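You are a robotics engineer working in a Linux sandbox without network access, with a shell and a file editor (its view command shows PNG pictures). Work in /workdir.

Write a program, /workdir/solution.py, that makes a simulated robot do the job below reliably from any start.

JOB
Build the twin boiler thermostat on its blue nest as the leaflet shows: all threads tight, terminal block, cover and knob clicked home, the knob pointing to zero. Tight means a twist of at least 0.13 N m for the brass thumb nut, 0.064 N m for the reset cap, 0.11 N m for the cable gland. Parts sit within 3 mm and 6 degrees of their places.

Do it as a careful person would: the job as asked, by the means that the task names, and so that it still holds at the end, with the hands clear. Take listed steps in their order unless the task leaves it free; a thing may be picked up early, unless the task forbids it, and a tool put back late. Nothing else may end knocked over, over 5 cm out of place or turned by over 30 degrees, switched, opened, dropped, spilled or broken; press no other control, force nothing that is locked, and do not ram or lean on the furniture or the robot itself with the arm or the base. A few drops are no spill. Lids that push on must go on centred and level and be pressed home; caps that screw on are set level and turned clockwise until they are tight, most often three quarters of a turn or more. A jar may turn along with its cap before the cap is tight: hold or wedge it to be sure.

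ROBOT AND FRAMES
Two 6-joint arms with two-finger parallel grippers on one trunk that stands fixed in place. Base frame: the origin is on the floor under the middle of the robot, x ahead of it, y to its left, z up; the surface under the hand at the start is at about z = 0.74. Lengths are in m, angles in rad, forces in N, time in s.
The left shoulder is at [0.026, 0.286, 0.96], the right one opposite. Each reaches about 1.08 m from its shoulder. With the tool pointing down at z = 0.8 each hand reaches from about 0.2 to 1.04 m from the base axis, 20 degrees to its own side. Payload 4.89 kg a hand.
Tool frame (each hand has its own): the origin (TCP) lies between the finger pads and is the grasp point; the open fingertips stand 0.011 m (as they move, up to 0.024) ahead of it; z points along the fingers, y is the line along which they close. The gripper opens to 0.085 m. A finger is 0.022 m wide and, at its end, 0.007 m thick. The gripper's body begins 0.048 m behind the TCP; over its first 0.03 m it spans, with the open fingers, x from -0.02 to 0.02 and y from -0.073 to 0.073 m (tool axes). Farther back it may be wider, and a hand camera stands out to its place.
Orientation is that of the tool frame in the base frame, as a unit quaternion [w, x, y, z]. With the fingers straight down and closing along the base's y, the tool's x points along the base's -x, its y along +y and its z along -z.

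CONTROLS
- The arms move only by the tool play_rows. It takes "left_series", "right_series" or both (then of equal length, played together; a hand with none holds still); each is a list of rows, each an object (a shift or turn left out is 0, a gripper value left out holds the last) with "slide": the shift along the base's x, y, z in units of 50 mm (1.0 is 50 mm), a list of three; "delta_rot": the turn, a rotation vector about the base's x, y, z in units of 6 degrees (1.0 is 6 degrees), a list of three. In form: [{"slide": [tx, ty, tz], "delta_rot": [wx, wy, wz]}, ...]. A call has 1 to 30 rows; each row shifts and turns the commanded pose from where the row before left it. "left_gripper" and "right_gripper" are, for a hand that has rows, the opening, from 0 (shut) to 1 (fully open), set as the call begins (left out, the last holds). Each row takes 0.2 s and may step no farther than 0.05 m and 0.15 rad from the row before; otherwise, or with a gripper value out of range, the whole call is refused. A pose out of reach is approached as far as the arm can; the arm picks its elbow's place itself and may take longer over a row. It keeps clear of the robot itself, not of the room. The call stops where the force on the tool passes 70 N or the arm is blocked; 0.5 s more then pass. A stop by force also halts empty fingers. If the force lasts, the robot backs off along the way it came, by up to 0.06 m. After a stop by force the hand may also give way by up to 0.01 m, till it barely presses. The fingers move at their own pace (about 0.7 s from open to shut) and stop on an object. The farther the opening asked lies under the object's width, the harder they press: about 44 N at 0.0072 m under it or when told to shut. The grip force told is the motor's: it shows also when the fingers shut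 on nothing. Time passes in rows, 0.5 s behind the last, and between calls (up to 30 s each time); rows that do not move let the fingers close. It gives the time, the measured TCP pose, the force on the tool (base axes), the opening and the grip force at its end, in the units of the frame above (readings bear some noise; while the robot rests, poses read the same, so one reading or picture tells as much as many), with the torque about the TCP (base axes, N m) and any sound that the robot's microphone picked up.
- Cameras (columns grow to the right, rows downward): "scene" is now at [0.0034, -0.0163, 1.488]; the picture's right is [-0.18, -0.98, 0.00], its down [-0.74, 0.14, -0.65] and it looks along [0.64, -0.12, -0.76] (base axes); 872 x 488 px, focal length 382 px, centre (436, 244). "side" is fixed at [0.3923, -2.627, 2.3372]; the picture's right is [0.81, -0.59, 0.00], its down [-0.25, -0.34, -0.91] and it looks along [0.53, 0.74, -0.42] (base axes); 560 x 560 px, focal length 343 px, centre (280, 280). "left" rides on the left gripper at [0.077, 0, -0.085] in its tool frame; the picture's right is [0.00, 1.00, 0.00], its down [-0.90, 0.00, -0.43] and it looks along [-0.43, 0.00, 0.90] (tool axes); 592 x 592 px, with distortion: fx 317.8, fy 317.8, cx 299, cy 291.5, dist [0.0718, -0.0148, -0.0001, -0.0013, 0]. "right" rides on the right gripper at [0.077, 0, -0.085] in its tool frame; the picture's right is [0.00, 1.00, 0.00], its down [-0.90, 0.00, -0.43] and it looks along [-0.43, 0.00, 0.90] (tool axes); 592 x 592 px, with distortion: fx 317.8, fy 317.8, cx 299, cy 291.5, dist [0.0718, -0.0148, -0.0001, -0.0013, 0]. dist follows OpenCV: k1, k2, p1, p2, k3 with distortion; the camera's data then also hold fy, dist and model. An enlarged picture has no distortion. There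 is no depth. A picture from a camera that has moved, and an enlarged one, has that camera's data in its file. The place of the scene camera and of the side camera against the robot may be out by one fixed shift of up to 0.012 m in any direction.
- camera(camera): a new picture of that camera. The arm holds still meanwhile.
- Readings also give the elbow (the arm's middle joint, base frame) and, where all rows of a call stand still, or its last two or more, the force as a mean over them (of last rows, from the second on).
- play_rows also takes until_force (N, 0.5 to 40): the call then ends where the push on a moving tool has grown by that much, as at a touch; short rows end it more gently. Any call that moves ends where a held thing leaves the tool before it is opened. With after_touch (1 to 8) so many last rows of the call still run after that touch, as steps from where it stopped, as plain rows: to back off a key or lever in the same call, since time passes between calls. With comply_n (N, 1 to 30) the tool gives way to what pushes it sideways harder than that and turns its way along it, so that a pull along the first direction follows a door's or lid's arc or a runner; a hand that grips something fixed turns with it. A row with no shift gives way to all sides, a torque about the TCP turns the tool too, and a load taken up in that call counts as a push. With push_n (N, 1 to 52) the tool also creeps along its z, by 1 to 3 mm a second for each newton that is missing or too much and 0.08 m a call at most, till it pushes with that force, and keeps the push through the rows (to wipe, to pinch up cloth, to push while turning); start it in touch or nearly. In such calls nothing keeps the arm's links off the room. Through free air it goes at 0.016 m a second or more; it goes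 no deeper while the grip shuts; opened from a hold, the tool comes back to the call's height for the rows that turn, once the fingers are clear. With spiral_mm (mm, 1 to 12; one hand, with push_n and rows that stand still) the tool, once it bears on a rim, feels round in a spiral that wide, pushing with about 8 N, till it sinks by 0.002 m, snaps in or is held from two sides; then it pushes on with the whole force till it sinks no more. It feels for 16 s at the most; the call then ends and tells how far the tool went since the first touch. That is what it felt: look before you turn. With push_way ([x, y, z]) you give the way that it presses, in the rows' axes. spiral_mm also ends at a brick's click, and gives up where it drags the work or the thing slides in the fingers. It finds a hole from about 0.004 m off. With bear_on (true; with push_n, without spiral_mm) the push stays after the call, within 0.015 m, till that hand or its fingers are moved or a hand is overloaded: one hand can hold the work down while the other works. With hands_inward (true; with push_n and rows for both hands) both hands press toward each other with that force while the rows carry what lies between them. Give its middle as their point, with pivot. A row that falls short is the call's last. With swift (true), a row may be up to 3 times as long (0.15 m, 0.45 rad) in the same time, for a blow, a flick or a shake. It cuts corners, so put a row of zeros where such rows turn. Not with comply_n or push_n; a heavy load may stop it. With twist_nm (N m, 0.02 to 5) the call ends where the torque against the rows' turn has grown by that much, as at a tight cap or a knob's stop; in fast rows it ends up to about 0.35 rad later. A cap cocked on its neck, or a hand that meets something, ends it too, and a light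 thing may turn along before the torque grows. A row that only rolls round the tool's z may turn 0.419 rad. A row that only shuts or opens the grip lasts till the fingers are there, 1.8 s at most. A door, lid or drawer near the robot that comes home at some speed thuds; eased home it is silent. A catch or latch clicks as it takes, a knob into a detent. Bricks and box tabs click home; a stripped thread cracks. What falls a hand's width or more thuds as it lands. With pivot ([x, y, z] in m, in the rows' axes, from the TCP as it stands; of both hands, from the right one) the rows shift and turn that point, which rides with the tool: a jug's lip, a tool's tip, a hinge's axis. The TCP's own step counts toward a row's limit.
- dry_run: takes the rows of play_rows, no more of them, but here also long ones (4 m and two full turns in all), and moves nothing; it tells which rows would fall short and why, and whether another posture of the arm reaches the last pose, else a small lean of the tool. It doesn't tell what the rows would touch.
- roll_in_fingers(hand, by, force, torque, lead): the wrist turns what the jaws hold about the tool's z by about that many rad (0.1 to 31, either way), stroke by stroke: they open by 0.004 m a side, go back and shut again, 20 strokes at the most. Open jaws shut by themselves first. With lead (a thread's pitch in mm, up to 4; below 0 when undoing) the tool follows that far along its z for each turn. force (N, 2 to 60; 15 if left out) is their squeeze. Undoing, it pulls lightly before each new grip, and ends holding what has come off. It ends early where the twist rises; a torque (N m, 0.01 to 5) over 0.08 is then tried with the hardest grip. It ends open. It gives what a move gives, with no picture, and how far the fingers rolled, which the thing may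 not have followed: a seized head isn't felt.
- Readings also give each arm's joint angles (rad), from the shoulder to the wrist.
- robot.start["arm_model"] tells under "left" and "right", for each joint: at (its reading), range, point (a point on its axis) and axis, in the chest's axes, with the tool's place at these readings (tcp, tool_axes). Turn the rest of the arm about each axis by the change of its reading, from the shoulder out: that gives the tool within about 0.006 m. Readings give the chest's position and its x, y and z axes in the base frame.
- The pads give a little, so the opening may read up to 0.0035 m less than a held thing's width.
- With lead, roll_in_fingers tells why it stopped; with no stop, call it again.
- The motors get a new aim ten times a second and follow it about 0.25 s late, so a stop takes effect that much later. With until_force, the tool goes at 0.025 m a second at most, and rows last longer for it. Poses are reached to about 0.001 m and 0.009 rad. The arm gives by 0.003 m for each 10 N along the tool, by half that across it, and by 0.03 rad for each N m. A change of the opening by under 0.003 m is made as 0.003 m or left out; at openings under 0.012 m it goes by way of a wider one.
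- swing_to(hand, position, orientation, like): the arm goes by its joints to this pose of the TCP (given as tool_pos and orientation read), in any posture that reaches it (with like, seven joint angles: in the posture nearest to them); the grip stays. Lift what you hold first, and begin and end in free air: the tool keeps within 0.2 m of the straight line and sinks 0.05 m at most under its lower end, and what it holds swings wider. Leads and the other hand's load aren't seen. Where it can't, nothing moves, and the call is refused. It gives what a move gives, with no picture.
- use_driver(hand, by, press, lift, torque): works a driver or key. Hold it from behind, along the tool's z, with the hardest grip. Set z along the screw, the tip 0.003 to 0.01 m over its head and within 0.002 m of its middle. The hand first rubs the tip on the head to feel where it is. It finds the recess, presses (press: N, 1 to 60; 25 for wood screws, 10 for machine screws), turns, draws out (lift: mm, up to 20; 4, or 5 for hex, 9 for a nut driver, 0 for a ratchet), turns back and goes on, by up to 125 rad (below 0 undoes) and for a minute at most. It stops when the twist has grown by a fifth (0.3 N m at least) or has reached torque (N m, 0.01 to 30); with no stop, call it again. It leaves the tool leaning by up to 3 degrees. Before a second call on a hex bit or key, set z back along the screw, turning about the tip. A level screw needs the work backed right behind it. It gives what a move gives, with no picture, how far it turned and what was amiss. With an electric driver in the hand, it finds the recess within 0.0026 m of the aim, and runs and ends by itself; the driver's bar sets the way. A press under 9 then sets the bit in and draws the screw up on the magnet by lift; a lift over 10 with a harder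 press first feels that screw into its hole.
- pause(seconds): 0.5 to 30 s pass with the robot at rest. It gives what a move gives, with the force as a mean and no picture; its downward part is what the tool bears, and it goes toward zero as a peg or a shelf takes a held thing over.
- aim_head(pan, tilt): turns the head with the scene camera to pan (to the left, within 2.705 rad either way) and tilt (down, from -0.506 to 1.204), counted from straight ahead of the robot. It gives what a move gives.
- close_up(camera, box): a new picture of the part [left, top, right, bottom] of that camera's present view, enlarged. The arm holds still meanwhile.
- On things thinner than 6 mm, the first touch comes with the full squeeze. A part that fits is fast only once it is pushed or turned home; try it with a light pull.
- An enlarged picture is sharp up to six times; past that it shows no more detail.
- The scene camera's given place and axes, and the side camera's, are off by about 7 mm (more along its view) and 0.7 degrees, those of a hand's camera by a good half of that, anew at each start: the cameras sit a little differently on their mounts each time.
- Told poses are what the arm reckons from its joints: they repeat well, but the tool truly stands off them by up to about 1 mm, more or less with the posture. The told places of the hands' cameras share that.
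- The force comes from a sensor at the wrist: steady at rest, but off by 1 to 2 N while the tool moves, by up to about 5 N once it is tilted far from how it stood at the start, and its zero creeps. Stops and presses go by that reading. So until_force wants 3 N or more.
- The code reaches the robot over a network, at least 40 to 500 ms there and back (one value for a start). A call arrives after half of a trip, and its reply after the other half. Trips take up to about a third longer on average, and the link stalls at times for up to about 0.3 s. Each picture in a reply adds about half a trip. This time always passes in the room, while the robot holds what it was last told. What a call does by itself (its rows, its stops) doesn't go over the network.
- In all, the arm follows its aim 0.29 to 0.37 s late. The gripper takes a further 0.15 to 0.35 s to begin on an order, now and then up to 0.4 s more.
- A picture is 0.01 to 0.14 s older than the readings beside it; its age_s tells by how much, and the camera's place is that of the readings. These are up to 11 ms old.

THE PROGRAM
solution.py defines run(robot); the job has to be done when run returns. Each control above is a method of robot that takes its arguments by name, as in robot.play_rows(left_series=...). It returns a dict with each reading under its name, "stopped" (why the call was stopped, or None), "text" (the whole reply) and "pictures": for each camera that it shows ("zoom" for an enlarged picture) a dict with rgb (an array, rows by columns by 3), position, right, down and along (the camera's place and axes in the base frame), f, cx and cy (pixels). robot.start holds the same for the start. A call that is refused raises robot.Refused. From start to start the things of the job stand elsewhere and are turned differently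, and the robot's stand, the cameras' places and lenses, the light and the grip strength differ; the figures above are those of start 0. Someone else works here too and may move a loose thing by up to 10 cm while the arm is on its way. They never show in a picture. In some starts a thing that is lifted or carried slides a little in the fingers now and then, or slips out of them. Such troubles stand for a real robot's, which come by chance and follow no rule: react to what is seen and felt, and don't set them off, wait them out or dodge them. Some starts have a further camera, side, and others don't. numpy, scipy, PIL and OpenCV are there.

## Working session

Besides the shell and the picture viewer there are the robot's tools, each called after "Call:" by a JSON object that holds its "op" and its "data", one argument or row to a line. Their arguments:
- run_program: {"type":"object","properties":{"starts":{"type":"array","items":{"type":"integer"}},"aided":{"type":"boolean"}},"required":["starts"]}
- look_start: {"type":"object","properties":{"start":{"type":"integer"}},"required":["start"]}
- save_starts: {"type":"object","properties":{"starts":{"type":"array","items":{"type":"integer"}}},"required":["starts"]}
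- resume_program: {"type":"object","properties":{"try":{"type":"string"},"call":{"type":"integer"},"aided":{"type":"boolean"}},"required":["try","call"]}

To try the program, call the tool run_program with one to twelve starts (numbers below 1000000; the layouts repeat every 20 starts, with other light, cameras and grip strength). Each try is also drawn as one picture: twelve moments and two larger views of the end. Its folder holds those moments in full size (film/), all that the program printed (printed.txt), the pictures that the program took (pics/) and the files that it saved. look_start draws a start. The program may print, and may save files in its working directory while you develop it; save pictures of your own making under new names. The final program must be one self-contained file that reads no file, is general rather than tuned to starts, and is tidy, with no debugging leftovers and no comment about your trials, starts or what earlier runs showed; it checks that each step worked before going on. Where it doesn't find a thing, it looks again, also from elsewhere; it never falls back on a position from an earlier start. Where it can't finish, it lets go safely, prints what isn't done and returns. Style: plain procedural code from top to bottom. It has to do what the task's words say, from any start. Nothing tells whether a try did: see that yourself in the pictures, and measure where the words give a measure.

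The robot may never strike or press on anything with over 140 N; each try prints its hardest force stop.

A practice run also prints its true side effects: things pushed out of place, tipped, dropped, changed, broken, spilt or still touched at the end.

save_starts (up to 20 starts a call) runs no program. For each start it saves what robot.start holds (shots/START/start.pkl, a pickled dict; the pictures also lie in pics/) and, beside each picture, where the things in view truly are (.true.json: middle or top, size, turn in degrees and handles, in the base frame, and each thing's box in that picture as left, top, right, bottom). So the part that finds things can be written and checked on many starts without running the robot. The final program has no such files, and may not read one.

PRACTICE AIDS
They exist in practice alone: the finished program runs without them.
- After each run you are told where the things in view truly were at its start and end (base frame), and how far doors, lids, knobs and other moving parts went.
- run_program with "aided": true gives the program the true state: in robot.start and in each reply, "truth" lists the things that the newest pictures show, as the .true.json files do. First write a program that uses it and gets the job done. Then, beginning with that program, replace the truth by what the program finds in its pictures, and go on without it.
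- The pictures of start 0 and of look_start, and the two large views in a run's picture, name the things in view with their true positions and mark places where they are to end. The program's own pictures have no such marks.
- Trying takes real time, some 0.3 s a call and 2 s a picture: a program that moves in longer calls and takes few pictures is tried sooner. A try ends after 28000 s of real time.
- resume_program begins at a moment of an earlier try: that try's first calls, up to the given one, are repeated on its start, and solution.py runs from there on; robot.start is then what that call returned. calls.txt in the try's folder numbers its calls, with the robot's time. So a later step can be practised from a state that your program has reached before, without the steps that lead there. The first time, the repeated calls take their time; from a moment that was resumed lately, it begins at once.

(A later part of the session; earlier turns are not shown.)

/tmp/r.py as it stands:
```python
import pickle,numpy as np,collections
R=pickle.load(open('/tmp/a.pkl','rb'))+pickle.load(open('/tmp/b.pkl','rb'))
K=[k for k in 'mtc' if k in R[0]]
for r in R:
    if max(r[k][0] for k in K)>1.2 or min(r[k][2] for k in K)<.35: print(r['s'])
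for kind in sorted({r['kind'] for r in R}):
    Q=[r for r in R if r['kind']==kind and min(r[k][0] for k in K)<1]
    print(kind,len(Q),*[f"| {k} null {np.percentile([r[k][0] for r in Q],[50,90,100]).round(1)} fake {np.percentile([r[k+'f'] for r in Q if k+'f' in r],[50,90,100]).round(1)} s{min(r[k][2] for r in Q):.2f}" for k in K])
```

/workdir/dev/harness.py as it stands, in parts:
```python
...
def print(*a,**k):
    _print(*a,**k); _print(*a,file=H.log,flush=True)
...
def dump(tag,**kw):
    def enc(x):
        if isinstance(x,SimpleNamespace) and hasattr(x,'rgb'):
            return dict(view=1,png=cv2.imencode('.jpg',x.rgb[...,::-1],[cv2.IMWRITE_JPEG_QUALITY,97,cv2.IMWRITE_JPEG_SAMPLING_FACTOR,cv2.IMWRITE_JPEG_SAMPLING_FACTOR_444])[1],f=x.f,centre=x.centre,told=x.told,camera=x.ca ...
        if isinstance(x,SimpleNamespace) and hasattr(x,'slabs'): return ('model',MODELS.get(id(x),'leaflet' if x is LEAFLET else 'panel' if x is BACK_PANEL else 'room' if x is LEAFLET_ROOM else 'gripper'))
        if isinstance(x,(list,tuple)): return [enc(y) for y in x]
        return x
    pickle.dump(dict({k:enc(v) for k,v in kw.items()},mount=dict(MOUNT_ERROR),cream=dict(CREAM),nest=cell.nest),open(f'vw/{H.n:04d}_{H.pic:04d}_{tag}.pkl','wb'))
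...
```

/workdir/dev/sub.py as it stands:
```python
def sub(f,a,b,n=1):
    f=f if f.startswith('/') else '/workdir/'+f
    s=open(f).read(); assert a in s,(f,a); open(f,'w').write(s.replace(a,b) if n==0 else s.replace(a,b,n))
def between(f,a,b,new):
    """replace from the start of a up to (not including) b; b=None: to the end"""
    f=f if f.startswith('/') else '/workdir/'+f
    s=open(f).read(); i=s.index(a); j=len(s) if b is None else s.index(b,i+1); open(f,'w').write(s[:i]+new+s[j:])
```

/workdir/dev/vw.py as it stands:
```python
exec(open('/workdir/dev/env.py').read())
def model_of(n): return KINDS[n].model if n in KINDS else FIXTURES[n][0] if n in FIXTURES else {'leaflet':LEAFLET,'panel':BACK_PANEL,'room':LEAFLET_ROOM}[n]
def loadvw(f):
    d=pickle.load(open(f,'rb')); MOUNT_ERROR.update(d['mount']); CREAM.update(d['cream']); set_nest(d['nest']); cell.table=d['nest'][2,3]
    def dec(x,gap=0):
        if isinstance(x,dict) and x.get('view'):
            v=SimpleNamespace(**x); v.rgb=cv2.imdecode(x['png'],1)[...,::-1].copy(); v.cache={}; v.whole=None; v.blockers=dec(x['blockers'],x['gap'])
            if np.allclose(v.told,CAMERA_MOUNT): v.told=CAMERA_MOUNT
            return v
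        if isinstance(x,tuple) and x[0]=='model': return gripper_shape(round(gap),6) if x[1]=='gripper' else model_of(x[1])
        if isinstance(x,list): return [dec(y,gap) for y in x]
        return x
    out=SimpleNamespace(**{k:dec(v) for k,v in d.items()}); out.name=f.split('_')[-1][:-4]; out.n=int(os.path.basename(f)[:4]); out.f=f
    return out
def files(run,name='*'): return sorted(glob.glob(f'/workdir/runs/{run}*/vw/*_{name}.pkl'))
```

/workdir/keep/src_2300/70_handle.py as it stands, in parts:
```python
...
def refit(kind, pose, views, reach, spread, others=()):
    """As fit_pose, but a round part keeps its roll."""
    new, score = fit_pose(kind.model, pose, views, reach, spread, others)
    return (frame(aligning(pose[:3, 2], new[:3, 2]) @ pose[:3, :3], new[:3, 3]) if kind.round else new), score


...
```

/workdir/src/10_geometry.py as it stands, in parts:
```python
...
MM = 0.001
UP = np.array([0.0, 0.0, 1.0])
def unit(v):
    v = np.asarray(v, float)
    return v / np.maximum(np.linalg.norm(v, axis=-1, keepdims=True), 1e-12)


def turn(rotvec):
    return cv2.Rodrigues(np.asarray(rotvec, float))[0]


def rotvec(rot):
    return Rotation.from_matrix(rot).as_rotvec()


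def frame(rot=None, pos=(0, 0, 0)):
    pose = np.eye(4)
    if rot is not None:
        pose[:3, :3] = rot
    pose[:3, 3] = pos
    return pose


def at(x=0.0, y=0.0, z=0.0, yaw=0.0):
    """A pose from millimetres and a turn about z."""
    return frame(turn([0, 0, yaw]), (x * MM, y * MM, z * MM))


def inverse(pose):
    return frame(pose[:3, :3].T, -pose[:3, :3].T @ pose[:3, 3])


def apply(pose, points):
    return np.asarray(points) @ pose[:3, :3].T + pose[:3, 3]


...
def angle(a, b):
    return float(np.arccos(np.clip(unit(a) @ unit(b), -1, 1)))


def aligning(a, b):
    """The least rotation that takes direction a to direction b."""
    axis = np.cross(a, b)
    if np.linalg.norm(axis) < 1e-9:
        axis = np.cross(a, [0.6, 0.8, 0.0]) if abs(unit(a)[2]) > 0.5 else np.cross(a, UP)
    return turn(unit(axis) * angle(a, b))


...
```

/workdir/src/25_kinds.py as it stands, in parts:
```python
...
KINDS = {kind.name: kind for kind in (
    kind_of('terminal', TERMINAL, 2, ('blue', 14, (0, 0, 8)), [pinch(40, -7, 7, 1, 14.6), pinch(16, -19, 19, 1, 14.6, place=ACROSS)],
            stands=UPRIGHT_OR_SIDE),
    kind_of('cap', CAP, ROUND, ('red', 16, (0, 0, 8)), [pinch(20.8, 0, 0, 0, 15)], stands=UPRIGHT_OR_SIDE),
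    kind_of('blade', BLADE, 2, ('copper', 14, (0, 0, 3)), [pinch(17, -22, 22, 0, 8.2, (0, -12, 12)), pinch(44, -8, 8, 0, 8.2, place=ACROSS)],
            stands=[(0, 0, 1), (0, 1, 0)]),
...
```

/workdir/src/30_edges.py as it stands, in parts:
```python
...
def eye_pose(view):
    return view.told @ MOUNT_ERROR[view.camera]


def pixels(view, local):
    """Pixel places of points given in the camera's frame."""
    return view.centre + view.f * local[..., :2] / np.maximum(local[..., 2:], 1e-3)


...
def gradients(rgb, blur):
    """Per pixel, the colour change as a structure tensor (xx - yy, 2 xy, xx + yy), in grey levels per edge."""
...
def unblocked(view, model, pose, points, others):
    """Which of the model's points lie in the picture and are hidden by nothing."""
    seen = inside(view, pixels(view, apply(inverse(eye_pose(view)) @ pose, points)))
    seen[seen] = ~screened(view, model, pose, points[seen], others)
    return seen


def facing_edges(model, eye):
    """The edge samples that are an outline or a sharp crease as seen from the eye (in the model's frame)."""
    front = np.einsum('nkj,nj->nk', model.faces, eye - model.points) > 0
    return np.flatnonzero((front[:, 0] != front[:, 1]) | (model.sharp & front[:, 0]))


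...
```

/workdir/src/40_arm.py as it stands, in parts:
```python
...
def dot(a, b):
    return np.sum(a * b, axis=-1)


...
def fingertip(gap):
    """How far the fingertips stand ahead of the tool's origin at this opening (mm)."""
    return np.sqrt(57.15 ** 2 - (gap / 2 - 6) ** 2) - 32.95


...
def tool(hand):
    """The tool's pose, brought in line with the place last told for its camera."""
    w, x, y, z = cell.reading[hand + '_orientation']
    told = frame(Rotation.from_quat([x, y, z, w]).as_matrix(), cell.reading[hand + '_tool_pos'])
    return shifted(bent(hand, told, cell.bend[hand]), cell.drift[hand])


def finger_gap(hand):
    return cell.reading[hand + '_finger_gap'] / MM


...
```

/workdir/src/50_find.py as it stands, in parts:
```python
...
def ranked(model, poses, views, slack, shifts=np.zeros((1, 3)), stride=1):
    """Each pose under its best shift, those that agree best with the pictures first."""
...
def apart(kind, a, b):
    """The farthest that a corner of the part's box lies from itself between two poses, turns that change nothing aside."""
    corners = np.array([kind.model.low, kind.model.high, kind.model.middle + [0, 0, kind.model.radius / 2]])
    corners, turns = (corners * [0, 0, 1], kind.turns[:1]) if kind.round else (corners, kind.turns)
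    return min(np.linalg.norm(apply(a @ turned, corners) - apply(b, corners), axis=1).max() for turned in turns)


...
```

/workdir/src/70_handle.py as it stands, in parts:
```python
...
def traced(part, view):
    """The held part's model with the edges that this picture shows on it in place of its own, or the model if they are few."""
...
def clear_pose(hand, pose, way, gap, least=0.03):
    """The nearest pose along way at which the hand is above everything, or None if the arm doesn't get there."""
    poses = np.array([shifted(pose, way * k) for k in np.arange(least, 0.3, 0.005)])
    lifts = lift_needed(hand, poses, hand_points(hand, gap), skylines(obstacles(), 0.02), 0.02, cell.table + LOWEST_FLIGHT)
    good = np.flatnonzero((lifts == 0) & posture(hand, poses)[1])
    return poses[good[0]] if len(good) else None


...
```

```bash
cd /workdir; export OMP_NUM_THREADS=1 OPENBLAS_NUM_THREADS=1; python3 - <<'E'
exec(open('/workdir/dev/sub.py').read())
between('src/70_handle.py','def traced(part, view):','def clear_pose(','''def traced(part, view, others):
    """The held part's model with the edges that face this camera, and with those that the picture shows on it as well."""
    model, local = part.kind.model, inverse(eye_pose(view)) @ part.in_hand
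    eye, tensor = inverse(local)[:3, 3], gradients(view.rgb, 1.5)
    own, skin = facing_edges(model, eye), model.skin[dot(model.normals, eye - model.skin) > 0]
    own = own[unblocked(view, model, part.in_hand, model.points[own], [])]
    samples = apply(local, skin[unblocked(view, model, part.in_hand, skin, others)])
    if min(len(samples), len(own)) < 20:
        return model
    strength = np.sqrt(tensor[..., 2])
    rows, columns = np.nonzero(strength > 10)
    slope = np.arctan2(tensor[rows, columns, 1], tensor[rows, columns, 0]) / 2
    uv, normals = np.column_stack([columns, rows]), np.column_stack([np.cos(slope), np.sin(slope)])
    beside = [strength[tuple(np.clip(np.round(uv + side * normals), 0, len(strength) - 1).astype(int).T[::-1])] for side in (-1, 1)]
    distance, nearest = cKDTree(pixels(view, samples)).query(uv)
    depth = samples[nearest, 2:]
    points, lengths = apply(inverse(local), np.column_stack([(uv - view.centre) / view.f, np.ones(len(uv))]) * depth), depth[:, 0] / view.f
    keep = np.flatnonzero((strength[rows, columns] >= np.maximum(*beside)) & (distance * lengths < 0.9 * model.step)
                          & (np.abs(apply(part.in_hand, points)[:, 1]) < (part.width / 2 - 1) * MM))
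    stride = len(keep) // 600 + 1
    keep = keep[::stride]
    points = np.concatenate([model.points[own], points[keep]])
    return SimpleNamespace(**{
        **vars(model), 'points': points, 'faces': np.tile(unit(eye - points)[:, None], (1, 2, 1)), 'sharp': np.ones(len(points), bool),
        'tangents': np.concatenate([model.tangents[own], np.cross(UP, normals[keep] @ np.eye(2, 3)) @ local[:3, :3]]),
        'weights': np.concatenate([model.weights[own], TRW * stride * lengths[keep] / model.step]), 'radii': 0 * model.radii, 'templates': {}})


TRW = 1


def holding(part):
    return -4 < finger_gap(part.hand) - part.width < 1.5


def slid_poses(part, view, pads, down):
    """The held part's pose as it was, and those that the picture suggests if it has sunk or swung between the pads."""
    arm = np.linalg.norm(apply(part.in_hand, part.kind.model.corners) - pads[:3, 3], axis=1).max()
    pitches, sideways = 8 * np.sinh(np.arange(-14, 15) / 8) * np.clip(MM / arm, 0.012, 0.04), np.cross([0, 1, 0], down)
    poses = [frame(turn([0, pitch, 0]), pads[:3, 3] + (fall * down + side * sideways) * MM) @ inverse(pads) @ part.in_hand
             for pitch in pitches for fall in range(-4, 9) for side in range(-2, 3)]
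    chosen = [part.in_hand]
    for pose in ranked(part.trace, poses, [view], 0.7 * MM)[:60]:
        if len(chosen) < 4 and all(apart(part.kind, pose, other) > 1.5 * MM for other in chosen):
            chosen.append(pose)
    return chosen


def look_in_hand(part):
    """Measure where the held part now sits between the fingers. Tells whether it was found there."""
    if not holding(part):
        return False
    view, pads, fits = picture_in_hand(part), at(z=fingertip(part.width) - 3), []
    down = unit(-(view.tool[2, :3] + part.traced_at[2, :3]) * [1, 0, 1])
    for pose in slid_poses(part, view, pads, down):
        motion, score = fit_group([(part.trace, pose)], pads, [view], (1.4 if fits else 0.7) * MM, [0.0007, 0.0004, 0.0007, 0.01, 0.03, 0.01])
        change = inverse(pads) @ motion @ pose @ inverse(part.in_hand) @ pads
        unlikely = 4 * np.linalg.norm(change[:3, 3]) + 10 * np.linalg.norm(np.cross(change[:3, 3], down)) + 0.1 * abs(change[0, 2])
        fits.append(((0.88 if fits else 1) * score - unlikely, score, motion @ pose))
    _, score, pose = max(fits, key=lambda fit: fit[0])
    if score > 0.28 and apart(part.kind, pose, part.in_hand) > 0.6 * MM:
        part.in_hand = pose
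        part.trace, part.traced_at = traced(part, view, []), view.tool
    return score > 0.28


''')
E
cat > dev/inhand.py <<'E'
exec(open('/workdir/dev/vw.py').read())
def desc(part,q,start):
    pads = at(z=fingertip(part.width) - 3); sh=(q@inverse(start)@pads-pads)[:3,3]/MM
    return f"({sh[0]:4.1f},{sh[2]:4.1f},{np.degrees(rotvec(q[:3,:3]@start[:3,:3].T))[1]:5.1f})"
holding=lambda p:True; S=[]
_fg=fit_group
def fit_group(*a,**k):
    r=_fg(*a,**k); S.append(r[1]); return r
def measure(part,trace,ref,v,start):
    global picture_in_hand
    picture_in_hand=lambda p:v; p=SimpleNamespace(**{**vars(part),'in_hand':start,'trace':trace,'traced_at':ref.tool}); S.clear(); look_in_hand(p); return p.in_hand,max(S),S[0]
if __name__=='__main__':
  np.set_printoptions(precision=1); rng=np.random.default_rng(0); out=[]
  for run in sys.argv[2:]:
    ref=None; others=[]
    for f in files(run):
        nm=f.split('_')[-1][:-4]
        if nm not in KINDS and nm!='trace': continue
        d=loadvw(f)
        if nm in KINDS and not d.ride: others=d.others; continue
        if nm in KINDS: ref=d; part=None; continue
        first=part is None
        if part is None:
            part=SimpleNamespace(kind=KINDS[d.kind],in_hand=ref.new,width=d.width); R=ref.views[0]; O=[(m,inverse(R.tool)@p) for m,p in others]
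            if d.kind=='sensor': part.in_hand=refit(part.kind,part.in_hand,ref.views,1.4*MM,[0.0005, 0.002, 0.0002, 0.01, 0.01, 0.05])[0]
            T={}
            for k,TRW in zip('mtc',(.001,.5,1)): T[k]=traced(part,R,O)
        v=d.views[0]; down=unit(-(R.tool[2,:3]+v.tool[2,:3])*[1,0,1]); s=f"{run[-2:]} {d.n:4d} {d.kind:8s}"; row=dict(run=run,n=d.n,kind=d.kind)
        pads = at(z=fingertip(part.width) - 3)
        fake=inverse(frame(turn([0,rng.normal()*.08,0]),pads[:3,3]+down*rng.uniform(1,4)*MM)@inverse(pads))@part.in_hand
        for k,t in T.items():
            q,s1,s0=measure(part,t,R,v,part.in_hand); s+=f" | {k} {s0:.2f} {s1:.2f} {desc(part,q,part.in_hand)}"; row[k]=(apart(part.kind,q,part.in_hand)/MM,s0,s1)
            if first: row[k+'f']=apart(part.kind,measure(part,t,R,v,fake)[0],part.in_hand)/MM
        row['s']=s; out.append(row)
  pickle.dump(out,open(sys.argv[1],'wb'))
E
time (python3 dev/inhand.py /tmp/a.pkl 014_start40 014_start41 014_start43 014_start50 & python3 dev/inhand.py /tmp/b.pkl 014_start52 014_start54 014_start55; wait); python3 /tmp/r.py | cut -c1-200
```

```text
40  104 sensor   | m 0.49 0.70 ( 0.3, 0.6, -3.7) | t 0.45 0.67 ( 0.1, 0.8, -3.8) | c 0.43 0.66 ( 0.0, 0.9, -3.8)
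40  108 sensor   | m 0.49 0.71 ( 0.2, 0.7, -3.8) | t 0.45 0.67 ( 0.1, 0.9, -3.7) | c 0.43 0.66 ( 0.0, 1.0, -3.8)
40  221 sensor   | m 0.33 0.72 ( 0.6, 2.8, -1.0) | t 0.34 0.65 ( 0.5, 2.8, -1.1) | c 0.35 0.62 ( 0.5, 2.8, -1.2)
40  225 sensor   | m 0.35 0.73 ( 0.5, 2.8, -1.1) | t 0.36 0.66 ( 0.5, 2.8, -1.2) | c 0.36 0.63 ( 0.5, 2.8, -1.2)
40  232 sensor   | m 0.32 0.74 ( 0.4, 1.6, -5.7) | t 0.30 0.62 (-0.3, 2.9, -5.4) | c 0.30 0.59 ( 0.9, 0.8, -5.6)
40  238 sensor   | m 0.26 0.69 ( 0.2, 1.9, -5.5) | t 0.29 0.64 (-0.7, 3.8, -4.9) | c 0.30 0.57 (-1.0, 6.3, -1.6)
40  241 sensor   | m 0.25 0.67 ( 0.2, 1.8, -5.7) | t 0.29 0.64 ( 0.2, 1.9, -5.8) | c 0.31 0.63 ( 0.1, 2.0, -5.8)
40  332 sensor   | m 0.64 0.71 (-0.1, 0.1, -1.0) | t 0.64 0.69 (-0.1,-0.1, -1.5) | c 0.63 0.68 (-0.1,-0.2, -1.6)
40  338 sensor   | m 0.64 0.70 (-0.1,-0.0, -1.3) | t 0.63 0.68 (-0.1,-0.1, -1.5) | c 0.62 0.67 (-0.1,-0.1, -1.5)
41   83 chassis  | m 0.36 0.72 (-0.1, 3.2, -3.2) | t 0.34 0.64 (-0.0, 3.3, -3.2) | c 0.33 0.60 ( 0.0, 3.3, -3.2)
41   86 chassis  | m 0.36 0.74 (-0.1, 3.3, -3.2) | t 0.33 0.65 (-0.0, 3.3, -3.2) | c 0.33 0.60 ( 0.0, 3.3, -3.2)
43  791 gland    | m 0.52 0.73 (-1.2, 2.0,  5.9) | t 0.50 0.66 (-1.2, 1.9,  5.9) | c 0.49 0.63 (-1.1, 1.8,  5.9)
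43  795 gland    | m 0.56 0.75 (-0.9, 1.3,  5.2) | t 0.53 0.69 (-0.8, 1.1,  5.1) | c 0.51 0.66 (-0.7, 1.1,  5.1)
43  930 gland    | m 0.28 0.68 (-1.1,-2.9,  1.4) | t 0.27 0.62 (-1.1,-2.9,  1.4) | c 0.27 0.59 (-1.1,-3.1,  0.8)
43  934 gland    | m 0.33 0.69 (-1.1,-2.9,  1.6) | t 0.32 0.62 (-1.1,-2.9,  1.6) | c 0.32 0.59 (-1.1,-2.9,  1.6)
43 1058 gland    | m 0.27 0.55 (-0.9,-1.0,  4.4) | t 0.26 0.53 ( 0.1,-2.9,  2.8) | c 0.25 0.52 ( 0.1,-3.0,  2.8)
43 1062 gland    | m 0.29 0.56 (-0.9,-1.0,  4.5) | t 0.26 0.54 ( 0.0,-2.8,  2.8) | c 0.26 0.54 ( 0.1,-2.9,  2.8)
50   84 chassis  | m 0.38 0.61 ( 0.0, 4.2,  4.6) | t 0.35 0.56 ( 0.0, 4.2,  4.6) | c 0.33 0.54 ( 0.0, 4.3,  4.6)
50   87 chassis  | m 0.40 0.66 ( 0.1, 4.2,  4.6) | t 0.36 0.59 ( 0.1, 4.2,  4.7) | c 0.34 0.55 ( 0.1, 4.2,  4.7)
50  241 sensor   | m 0.41 0.73 (-0.7, 1.7, -3.5) | t 0.40 0.67 (-0.5, 1.2, -3.6) | c 0.40 0.65 (-0.4, 1.2, -3.6)
50  245 sensor   | m 0.41 0.72 (-1.1, 2.3, -3.7) | t 0.39 0.66 (-1.1, 2.2, -3.7) | c 0.38 0.65 (-0.5, 1.2, -3.6)
50  252 sensor   | m 0.31 0.71 (-1.3, 1.2,-13.1) | t 0.29 0.63 (-0.9, 0.1,-14.2) | c 0.28 0.60 (-0.9, 0.0,-14.3)
50  256 sensor   | m 0.31 0.68 (-1.2, 0.5,-14.3) | t 0.30 0.60 (-1.2, 0.5,-14.3) | c 0.29 0.50 ( 0.4,-2.6,-14.8)
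50  380 deck     | m 0.26 0.80 (-0.0, 2.5,  0.2) | t 0.24 0.77 ( 0.0, 2.4,  0.3) | c 0.24 0.76 ( 0.0, 2.4,  0.3)
50  383 deck     | m 0.25 0.82 (-0.1, 2.5,  0.3) | t 0.24 0.79 (-0.0, 2.5,  0.3) | c 0.24 0.78 (-0.0, 2.4,  0.3)
50  386 deck     | m 0.26 0.82 (-0.0, 2.5,  0.3) | t 0.25 0.79 ( 0.0, 2.4,  0.4) | c 0.24 0.78 ( 0.0, 2.4,  0.4)
50  758 cover    | m 0.46 0.57 ( 2.0,-2.0,  0.2) | t 0.46 0.48 ( 0.0, 0.0, -0.0) | c 0.47 0.47 ( 0.0, 0.0, -0.0)
52  566 cover    | m 0.42 0.52 ( 1.6,-1.7,  0.4) | t 0.45 0.48 ( 0.0, 0.0,  0.0) | c 0.47 0.47 ( 0.0, 0.0,  0.0)
52  683 gland    | m 0.18 0.40 ( 2.1, 7.8, 40.5) | t 0.21 0.33 ( 0.0, 0.0,  0.0) | c 0.23 0.32 ( 0.0, 0.0,  0.0)
52  738 gland    | m 0.20 0.22 ( 0.0, 0.0, -0.0) | t 0.20 0.20 ( 0.0, 0.0, -0.0) | c 0.20 0.20 ( 0.0, 0.0, -0.0)
52  769 gland    | m 0.17 0.19 ( 0.0, 0.0,  0.0) | t 0.18 0.18 ( 0.0, 0.0,  0.0) | c 0.18 0.18 ( 0.0, 0.0,  0.0)
52  795 gland    | m 0.26 0.27 (-0.0,-0.0, -0.0) | t 0.25 0.25 (-0.0,-0.0, -0.0) | c 0.24 0.24 (-0.0,-0.0, -0.0)
52  801 gland    | m 0.18 0.21 (-0.0,-0.0, -0.0) | t 0.19 0.19 (-0.0,-0.0, -0.0) | c 0.19 0.19 (-0.0,-0.0, -0.0)
55  661 gland    | m 0.56 0.71 (-1.9, 1.9,  1.5) | t 0.54 0.67 (-1.0, 0.3,  0.3) | c 0.53 0.65 (-0.9, 0.2,  0.3)
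55  665 gland    | m 0.59 0.75 (-1.9, 1.9,  1.5) | t 0.56 0.70 (-1.3, 0.9,  1.2) | c 0.55 0.69 (-1.2, 0.9,  1.6)
bezel 4 | m null [0. 0. 0.] fake [0.5 0.5 0.5] s0.73 | t null [0. 0. 0.] fake [0.1 0.1 0.1] s0.72 | c null [0. 0. 0.] fake [0.2 0.3 0.4] s0.72
blade 18 | m null [0. 0. 0.] fake [2.7 3.7 3.8] s0.68 | t null [0. 0. 0.] fake [1.9 3.6 3.8] s0.69 | c null [0. 0. 0.] fake [1.7 3.3 3.8] s0.70
bridge 10 | m null [0.  0.1 0.8] fake [ 1.1  6.5 10. ] s0.70 | t null [0. 0. 0.] fake [ 0.5  6.9 10.1] s0.61 | c null [0. 0. 0.] fake [ 0.5  7.1 10.2] s0.57
cap 4 | m null [0.7 0.9 0.9] fake [2.1 2.1 2.1] s0.77 | t null [0. 0. 0.] fake [1.2 1.6 1.7] s0.71 | c null [0. 0. 0.] fake [0.5 0.6 0.6] s0.70
chassis 14 | m null [0.  0.6 0.9] fake [0.8 1.7 1.8] s0.64 | t null [0.  0.6 0.9] fake [0.9 1.8 1.8] s0.57 | c null [0.  0.6 0.9] fake [0.9 1.7 1.8] s0.54
cover 28 | m null [0.  0.8 3.1] fake [1.1 2.8 3.1] s0.43 | t null [0.  0.  0.8] fake [0.6 2.8 3.1] s0.40 | c null [0. 0. 0.] fake [0.4 2.7 4.5] s0.38
deck 24 | m null [0. 0. 0.] fake [0.2 0.3 0.4] s0.74 | t null [0. 0. 0.] fake [0.2 0.3 0.5] s0.71 | c null [0. 0. 0.] fake [0.2 0.2 0.2] s0.69
gland 71 | m null [ 0.   1.  13.7] fake [1.  2.  2.4] s0.19 | t null [0.  0.7 1.1] fake [0.7 1.2 1.6] s0.18 | c null [0. 0. 1.] fake [0.6 1.  1.6] s0.18
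knob 6 | m null [0. 0. 0.] fake [1.7 1.9 1.9] s0.62 | t null [0. 0. 0.] fake [1.4 1.5 1.5] s0.65 | c null [0. 0. 0.] fake [1.3 1.4 1.4] s0.66
nut 18 | m null [0.  0.2 0.6] fake [1.9 2.3 3.4] s0.73 | t null [0. 0. 0.] fake [0.6 1.8 1.9] s0.72 | c null [0. 0. 0.] fake [0.5 1.5 1.7] s0.71
pin 24 | m null [0. 0. 0.] fake [1.6 2.  3.8] s0.54 | t null [0. 0. 0.] fake [0.4 1.7 2. ] s0.55 | c null [0. 0. 0.] fake [0.3 1.6 1.9] s0.55
sensor 65 | m null [0.  0.9 1.2] fake [0.9 2.  5.4] s0.64 | t null [0.  0.  0.8] fake [0.7 1.9 6.5] s0.61 | c null [0.  0.  0.7] fake [0.7 2.5 3.2] s0.58
spring 20 | m null [0. 0. 0.] fake [1.7 4.1 4.7] s0.50 | t null [0. 0. 0.] fake [1.7 4.  4.5] s0.55 | c null [0. 0. 0.] fake [1.7 4.1 4.5] s0.58
terminal 10 | m null [0. 0. 0.] fake [0.7 1.2 1.4] s0.78 | t null [0. 0. 0.] fake [0.4 0.6 0.6] s0.75 | c null [0. 0. 0.] fake [0.3 0.6 0.6] s0.73
real	2m20.328s
user	4m18.451s
sys	0m3.965s
```

```bash
cd /workdir; export OMP_NUM_THREADS=1 OPENBLAS_NUM_THREADS=1; python3 - <<'E'
exec(open('/workdir/dev/sub.py').read())
between('src/70_handle.py','def slid_poses(','def clear_pose(','''def slid_poses(part, view, pads, sideways):
    """The held part's pose as it was, and those that the picture suggests if it has sunk along the z of pads or swung about its y."""
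    arm = np.linalg.norm(apply(part.in_hand, part.kind.model.corners) - pads[:3, 3], axis=1).max()
    pitches, chosen = 8 * np.sinh(np.arange(-14, 15) / 8) * np.clip(MM / arm, 0.012, 0.04), [part.in_hand]
    poses = [pads @ frame(turn([0, pitch, 0]), (side * MM, 0, fall * MM)) @ inverse(pads) @ part.in_hand
             for pitch in pitches for fall in range(-4, 9) for side in range(-sideways, sideways + 1)]
    for pose in ranked(part.trace, poses, [view], 0.7 * MM)[:60]:
        if len(chosen) < 4 and all(apart(part.kind, pose, other) > 1.2 * MM for other in chosen):
            chosen.append(pose)
    return chosen


def look_in_hand(part):
    """Measure where the held part now sits between the fingers. Tells whether it was found there."""
    if not holding(part):
        return False
    view, fits = picture_in_hand(part), []
    pads = frame(aligning(UP, -(view.tool[2, :3] + part.traced_at[2, :3]) * [1, 0, 1]), (0, 0, (fingertip(part.width) - 3) * MM))
    sideways = min(round(3 * angle(view.tool[2, :3], part.traced_at[2, :3])), 2)
    spread = [(0.15 + 0.3 * sideways) * MM, 0.4 * MM, MM, 0.01, 0.03, 0.01]
    for pose in slid_poses(part, view, pads, sideways):
        motion, score = fit_group([(part.trace, pose)], pads, [view], (1.4 if fits else 0.7) * MM, spread)
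        change = inverse(pads) @ motion @ pose @ inverse(part.in_hand) @ pads
        unlikely = np.abs(change[:3, 3]) @ [14, 4, 4] + 0.1 * abs(change[0, 2])
        fits.append(((0.92 if fits else 1) * score - unlikely, score, motion @ pose))
    _, score, pose = max(fits, key=lambda fit: fit[0])
    if score > 0.28 and apart(part.kind, pose, part.in_hand) > 0.6 * MM:
        part.in_hand = pose
        part.trace, part.traced_at = traced(part, view, []), view.tool
    return score > 0.28


''')
sub('dev/inhand.py',"zip('mtc',(.001,.5,1))","zip('tc',(.5,1))")
sub('dev/inhand.py',"if first: row[k+'f']=apart(part.kind,measure(part,t,R,v,fake)[0],part.in_hand)/MM","""if first:
                q,s1,s0=measure(part,t,R,v,fake); row[k+'f']=apart(part.kind,q,part.in_hand)/MM
                if k=='c': row['fs']=f"{run[-2:]} {d.n} {d.kind} fake{desc(part,fake,part.in_hand)} left{desc(part,q,part.in_hand)} {s0:.2f} {s1:.2f} real{row[k][0]:.1f}"
""")
E
cat >> /tmp/r.py <<'E'
for r in R:
    if r.get('cf',0)>1.5 and r['c'][0]<1: print(r['fs'])
E
time (python3 dev/inhand.py /tmp/a.pkl 014_start40 014_start41 014_start43 014_start50 & python3 dev/inhand.py /tmp/b.pkl 014_start52 014_start54 014_start55; wait); python3 /tmp/r.py | cut -c1-200
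```

```text
40  104 sensor   | t 0.45 0.68 ( 0.1, 0.8, -3.8) | c 0.44 0.67 ( 0.0, 0.9, -3.8)
40  108 sensor   | t 0.45 0.67 ( 0.1, 0.8, -3.7) | c 0.43 0.66 ( 0.0, 0.9, -3.8)
40  221 sensor   | t 0.35 0.65 ( 0.5, 2.7, -1.1) | c 0.35 0.62 ( 0.5, 2.7, -1.2)
40  225 sensor   | t 0.36 0.66 ( 0.5, 2.7, -1.2) | c 0.36 0.63 ( 0.5, 2.7, -1.2)
40  232 sensor   | t 0.30 0.63 (-0.2, 2.6, -5.9) | c 0.30 0.60 ( 0.8, 0.9, -5.8)
40  238 sensor   | t 0.29 0.65 (-0.4, 3.1, -5.5) | c 0.30 0.64 (-0.5, 3.3, -5.3)
40  241 sensor   | t 0.29 0.65 ( 0.3, 1.7, -5.8) | c 0.31 0.64 ( 0.2, 1.8, -5.8)
40  332 sensor   | t 0.64 0.69 (-0.1,-0.1, -1.5) | c 0.63 0.68 (-0.1,-0.2, -1.6)
40  338 sensor   | t 0.63 0.68 (-0.1,-0.1, -1.5) | c 0.62 0.67 (-0.1,-0.2, -1.5)
41   83 chassis  | t 0.34 0.64 ( 0.0, 3.3, -3.2) | c 0.34 0.60 ( 0.0, 3.3, -3.2)
41   86 chassis  | t 0.34 0.65 ( 0.0, 3.3, -3.2) | c 0.33 0.60 ( 0.0, 3.3, -3.2)
43  791 gland    | t 0.50 0.64 (-0.1, 0.3,  5.3) | c 0.49 0.62 (-0.1, 0.3,  5.4)
43  795 gland    | t 0.53 0.67 (-0.1, 0.1,  4.8) | c 0.51 0.65 (-0.1, 0.1,  4.8)
43  930 gland    | t 0.27 0.60 ( 0.1,-4.7,  0.9) | c 0.27 0.58 (-0.2,-4.8, -0.3)
43  934 gland    | t 0.32 0.60 ( 0.1,-4.6,  1.2) | c 0.32 0.57 ( 0.1,-4.5,  1.3)
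43 1058 gland    | t 0.26 0.53 ( 0.0,-2.4,  4.1) | c 0.25 0.53 ( 0.0,-2.4,  4.0)
43 1062 gland    | t 0.26 0.54 (-0.0,-2.3,  4.0) | c 0.26 0.53 (-0.1,-2.7,  2.8)
50   84 chassis  | t 0.34 0.56 ( 0.1, 4.3,  4.6) | c 0.33 0.54 ( 0.1, 4.3,  4.6)
50   87 chassis  | t 0.35 0.59 ( 0.1, 4.2,  4.6) | c 0.33 0.55 ( 0.1, 4.2,  4.6)
50  241 sensor   | t 0.40 0.67 (-1.0, 2.0, -3.7) | c 0.40 0.65 (-0.5, 1.3, -3.6)
50  245 sensor   | t 0.39 0.65 (-1.1, 2.1, -3.9) | c 0.38 0.65 (-0.5, 1.3, -3.6)
50  252 sensor   | t 0.29 0.63 (-1.0, 0.2,-14.2) | c 0.28 0.60 (-0.9, 0.1,-14.4)
50  256 sensor   | t 0.30 0.60 (-1.1, 0.4,-14.3) | c 0.29 0.52 ( 0.0,-1.8,-14.6)
50  380 deck     | t 0.25 0.77 (-0.0, 2.4,  0.2) | c 0.24 0.76 (-0.0, 2.4,  0.2)
50  383 deck     | t 0.24 0.80 (-0.1, 2.6,  0.4) | c 0.24 0.78 (-0.1, 2.5,  0.4)
50  386 deck     | t 0.25 0.79 (-0.1, 2.6,  0.4) | c 0.24 0.78 (-0.1, 2.5,  0.4)
52  683 gland    | t 0.21 0.35 ( 0.0, 2.6,-38.5) | c 0.23 0.34 ( 0.0, 2.7,-38.4)
52  738 gland    | t 0.20 0.20 ( 0.0, 0.0, -0.0) | c 0.20 0.20 ( 0.0, 0.0, -0.0)
52  769 gland    | t 0.18 0.18 ( 0.0, 0.0,  0.0) | c 0.18 0.18 ( 0.0, 0.0,  0.0)
52  795 gland    | t 0.25 0.25 (-0.0,-0.0, -0.0) | c 0.24 0.24 (-0.0,-0.0, -0.0)
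52  801 gland    | t 0.19 0.19 (-0.0,-0.0, -0.0) | c 0.19 0.19 (-0.0,-0.0, -0.0)
55  661 gland    | t 0.51 0.61 (-0.1,-1.2, -0.4) | c 0.51 0.61 (-0.1,-1.2, -0.4)
55  665 gland    | t 0.54 0.65 (-0.1,-1.2, -0.4) | c 0.53 0.65 (-0.1,-1.2, -0.4)
bezel 4 | t null [0. 0. 0.] fake [0.2 0.2 0.2] s0.72 | c null [0. 0. 0.] fake [0.1 0.1 0.1] s0.72
blade 18 | t null [0. 0. 0.] fake [0.4 0.7 0.8] s0.70 | c null [0. 0. 0.] fake [0.3 0.5 0.5] s0.71
bridge 10 | t null [0. 0. 0.] fake [0.4 0.5 0.6] s0.61 | c null [0. 0. 0.] fake [0.3 0.6 0.6] s0.57
cap 4 | t null [0. 0. 0.] fake [0.3 0.3 0.3] s0.70 | c null [0. 0. 0.] fake [0.2 0.2 0.2] s0.69
chassis 14 | t null [0.  0.6 1. ] fake [0.3 1.2 1.6] s0.57 | c null [0.  0.6 0.9] fake [0.2 0.9 0.9] s0.54
cover 28 | t null [0.  0.2 0.9] fake [0.6 3.1 3.1] s0.40 | c null [0.  0.  0.7] fake [0.5 2.8 3.9] s0.38
deck 24 | t null [0. 0. 0.] fake [0.1 0.2 0.2] s0.71 | c null [0. 0. 0.] fake [0.1 0.2 0.2] s0.69
gland 69 | t null [0.  0.  0.7] fake [0.3 1.  1.1] s0.18 | c null [0.  0.  0.8] fake [0.3 0.7 1.1] s0.18
knob 6 | t null [0. 0. 0.] fake [0.2 0.2 0.2] s0.65 | c null [0. 0. 0.] fake [0.1 0.1 0.2] s0.66
nut 18 | t null [0. 0. 0.] fake [0.3 0.4 0.4] s0.71 | c null [0. 0. 0.] fake [0.1 0.3 0.4] s0.71
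pin 24 | t null [0. 0. 0.] fake [0.2 0.3 0.3] s0.55 | c null [0. 0. 0.] fake [0.2 0.5 0.6] s0.55
sensor 65 | t null [0.  0.  0.9] fake [0.2 1.8 6.4] s0.61 | c null [0. 0. 0.] fake [0.2 1.1 3.4] s0.58
spring 20 | t null [0. 0. 0.] fake [1.2 2.3 3.3] s0.56 | c null [0. 0. 0.] fake [1.3 2.9 3.3] s0.58
terminal 10 | t null [0. 0. 0.] fake [0.2 0.3 0.3] s0.75 | c null [0. 0. 0.] fake [0.2 0.2 0.3] s0.73
41 432 sensor fake(-0.2,-1.7, -1.6) left(-1.0, 3.3,  2.6) 0.50 0.59 real0.0
43 332 spring fake( 0.2,-2.7, -3.6) left( 0.7, 2.4,-15.8) 0.43 0.58 real0.0
43 353 spring fake(-0.0,-1.7,  0.6) left( 0.5, 1.7,-17.7) 0.47 0.58 real0.0
43 564 cover fake(-0.1,-1.2,  3.7) left(-0.8, 0.1,  0.8) 0.46 0.71 real0.0
43 603 cover fake(-0.3,-3.8,  3.9) left( 1.6, 0.5, -1.8) 0.34 0.54 real0.0
50 149 spring fake(-0.1,-1.6,  3.2) left(-0.1,-1.6,  3.2) 0.52 0.56 real0.0
50 755 cover fake(-0.1,-1.5,  4.2) left( 2.0,-1.9,  0.3) 0.19 0.48 real0.0
54 229 sensor fake( 0.9,-2.0, -1.6) left( 0.7,-1.6, -0.6) 0.62 0.67 real0.0
55 354 spring fake(-0.2,-3.0,  3.0) left( 0.8, 0.2,-14.6) 0.46 0.62 real0.0
55 555 cover fake(-0.1,-4.0,  1.8) left(-0.7, 0.7,  0.6) 0.31 0.68 real0.0
real	1m44.107s
user	3m1.031s
sys	0m3.507s
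```

```bash
cd /workdir; python3 - <<'E'
exec(open('/workdir/dev/sub.py').read())
sub('src/70_handle.py','TRW * stride','stride')
sub('src/70_handle.py','TRW = 1\n\n\n','')
sub('src/70_handle.py','+ 0.1 * abs(change[0, 2])','+ 0.25 * abs(change[0, 2])')
E
grep -v -e "search" -e "insert" runs/014_start41/printed.txt | cut -c1-170 | head -50; grep -n -B3 "TAKE FAILED.*replan" runs/014_start41/log.txt | cut -c1-200 | head -30
```

```text
calibrate left 13 0.60 [ 0.7  -0.68 -1.23] [-0.12  0.55 -0.16]
calibrate right 15 0.63 [ 3.17  3.03 -7.56] [-0.05  0.13 -0.04]
[51 t79 r202] surveyed True missing [] rss 252 nest [ 0.62 -0.05  0.74] -90.0
  [51 t79 r208] sensor [-57.  74.  11.] up[ 0.98 -0.09  0.2 ] right w36 z72.1 34>45 way1.0 to rack 4s
  [72 t141 r272] chassis [ -70. -109.   40.] up[-0.05  0.08  1.  ] right w42 z6.5 5>0 way1.0 to SEAT 1s
      in hand chassis slide None scores [0.19 0.32] d[0. 0. 0.] r[-0.  0. -0.] n531 gap42.6
    [83 t160 r299] PUT FAILED chassis held
    [83 t160 r299] SET ASIDE chassis gap42.6
      in hand chassis slide None scores [0.23 0.32] d[0. 0. 0.] r[-0.  0. -0.] n531 gap42.6
    [86 t165 r307] PUT FAILED chassis held
    [90 t176 r317] LOOK FOR chassis [-12. 102.  41.] tumbled
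    [96 t189 r333] -> [-12. 103.  37.] up[ 0.04 -0.04  1.  ]
  [96 t189 r333] chassis [-12. 103.  37.] up[ 0.04 -0.04  1.  ] right w42 z6.5 3>0 way1.0 to SEAT 0s
      in hand chassis slide 0.77 scores [0.18 0.47] d[0.1  0.06 0.07] r[-0.06 -0.38  0.02] n562 gap42.6
  [117 t225 r366] sensor [-200.   80.   43.] up[-0.01  0.    1.  ] right w36 z68.1 0>0 way1.0 to SEAT 1s
    [124 t235 r373] TAKE FAILED sensor lost
    [124 t235 r373] LOOK FOR sensor [-199.   79.   43.] 
      stock: blade was [-353. -170.    5.] up[0.01 0.1  0.99] now [-353. -170.    4.] up[-0.    0.01  1.  ]
    [191 t357 r518] -> False
  [191 t357 r521] sensor [-332.  232.   11.] up[0.97 0.04 0.23] left w36 z72.1 32>45 way1.0 to rack 4s
    [191 t357 r521] TAKE FAILED sensor replan
  [191 t357 r525] sensor [-332.  232.   11.] up[0.97 0.04 0.23] left w36 z72.1 32>45 way1.0 to rack 4s
    [191 t357 r526] TAKE FAILED sensor replan
  [191 t357 r529] sensor [-332.  232.   11.] up[0.97 0.04 0.23] left w36 z67.4 2>2 way1.0 to [-100. -130.   12.] up[0.97 0.   0.23] 4s
      stayed sensor False  []
    [219 t428 r581] PUT FAILED sensor lost
    [219 t428 r581] LOOK FOR sensor [-100. -130.   12.] tumbled
    [285 t551 r699] -> [-200.   89.   33.] up[ 0.72 -0.03  0.69]
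  [285 t551 r703] sensor [-200.   89.   33.] up[ 0.72 -0.03  0.69] left w36 z70.9 16>30 way0.3 to rack 4s
    [288 t573 r718] TAKE FAILED sensor lost
    [288 t573 r718] LOOK FOR sensor [-200.   89.   33.] tumbled
      stock: sensor was [ -89. -139.   11.] up[0.93 0.24 0.28] now [ -89. -139.   11.] up[0.93 0.25 0.25]
    [351 t688 r831] -> [ 616. -202.   29.] up[ 0.99 -0.01  0.13]
  [351 t688 r836] sensor [ 616. -202.   29.] up[ 0.99 -0.01  0.13] right w36 z72.1 40>45 way1.0 to rack 5s
    [353 t709 r852] TAKE FAILED sensor lost
    [353 t709 r852] LOOK FOR sensor [ 616. -202.   29.] tumbled
    [420 t827 r997] -> False
  [420 t827 r1000] sensor [ -89. -138.   11.] up[0.94 0.25 0.24] right w36 z67.7 61>15 way1.0 to rack 3s
    [421 t849 r1013] TAKE FAILED sensor replan
  [421 t849 r1017] sensor [ -89. -138.   11.] up[0.94 0.25 0.24] right w36 z72.1 31>45 way1.0 to rack 4s
    [435 t872 r1045] PUT FAILED sensor held
    [435 t872 r1045] SET ASIDE sensor gap36.1
  [454 t903 r1091] sensor [-100. -132.   11.] up[0.94 0.25 0.21] right w36 z70.9 48>30 way1.0 to rack 5s
    [468 t931 r1123] PUT FAILED sensor held
    [468 t931 r1123] SET ASIDE sensor gap35.0
    [474 t937 r1134] PUT FAILED sensor held
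    [478 t947 r1144] LOOK FOR sensor [-22. 116.  43.] tumbled
    [540 t1061 r1271] -> False
  [540 t1061 r1275] sensor [-40. 130.  11.] up[ 0.95 -0.2   0.22] left w36 z72.1 32>45 way1.0 to rack 4s
  [562 t1112 r1329] sensor [-269.   81.   43.] up[-0.01  0.    1.  ] left w36 z68.1 1>0 way1.0 to SEAT 1s
300-    [191 t357 r518] -> False
301-CHECKPOINT call 191 t 356.80
302-  [191 t357 r521] sensor [-332.  232.   11.] up[0.97 0.04 0.23] left w36 z72.1 32>45 way1.0 to rack 4s
303:    [191 t357 r521] TAKE FAILED sensor replan
304-CHECKPOINT call 191 t 356.80
305-  [191 t357 r525] sensor [-332.  232.   11.] up[0.97 0.04 0.23] left w36 z72.1 32>45 way1.0 to rack 4s
306:    [191 t357 r526] TAKE FAILED sensor replan
--
659-  [420 t827 r1000] sensor [ -89. -138.   11.] up[0.94 0.25 0.24] right w36 z67.7 61>15 way1.0 to rack 3s
660-    #421 848.9 play_rows {'right_series': 30, 'right_gripper': 0.494} -> [-128.07 -258.12  104.55] F[ 0.8 -0.5  0.4] Tz-0.030 gap42.6 g0 e[ 7.01 -5.88 -1.05][ 4.08 -0.44 -5.07]! 
661-       | right hand out of reach, approached as far as the arm can: row 30 (row 30: the arm would meet the other arm; short by 0.01 m and 0.105 rad) / right joints allow a turn about the tool's z 
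662:    [421 t849 r1013] TAKE FAILED sensor replan
```

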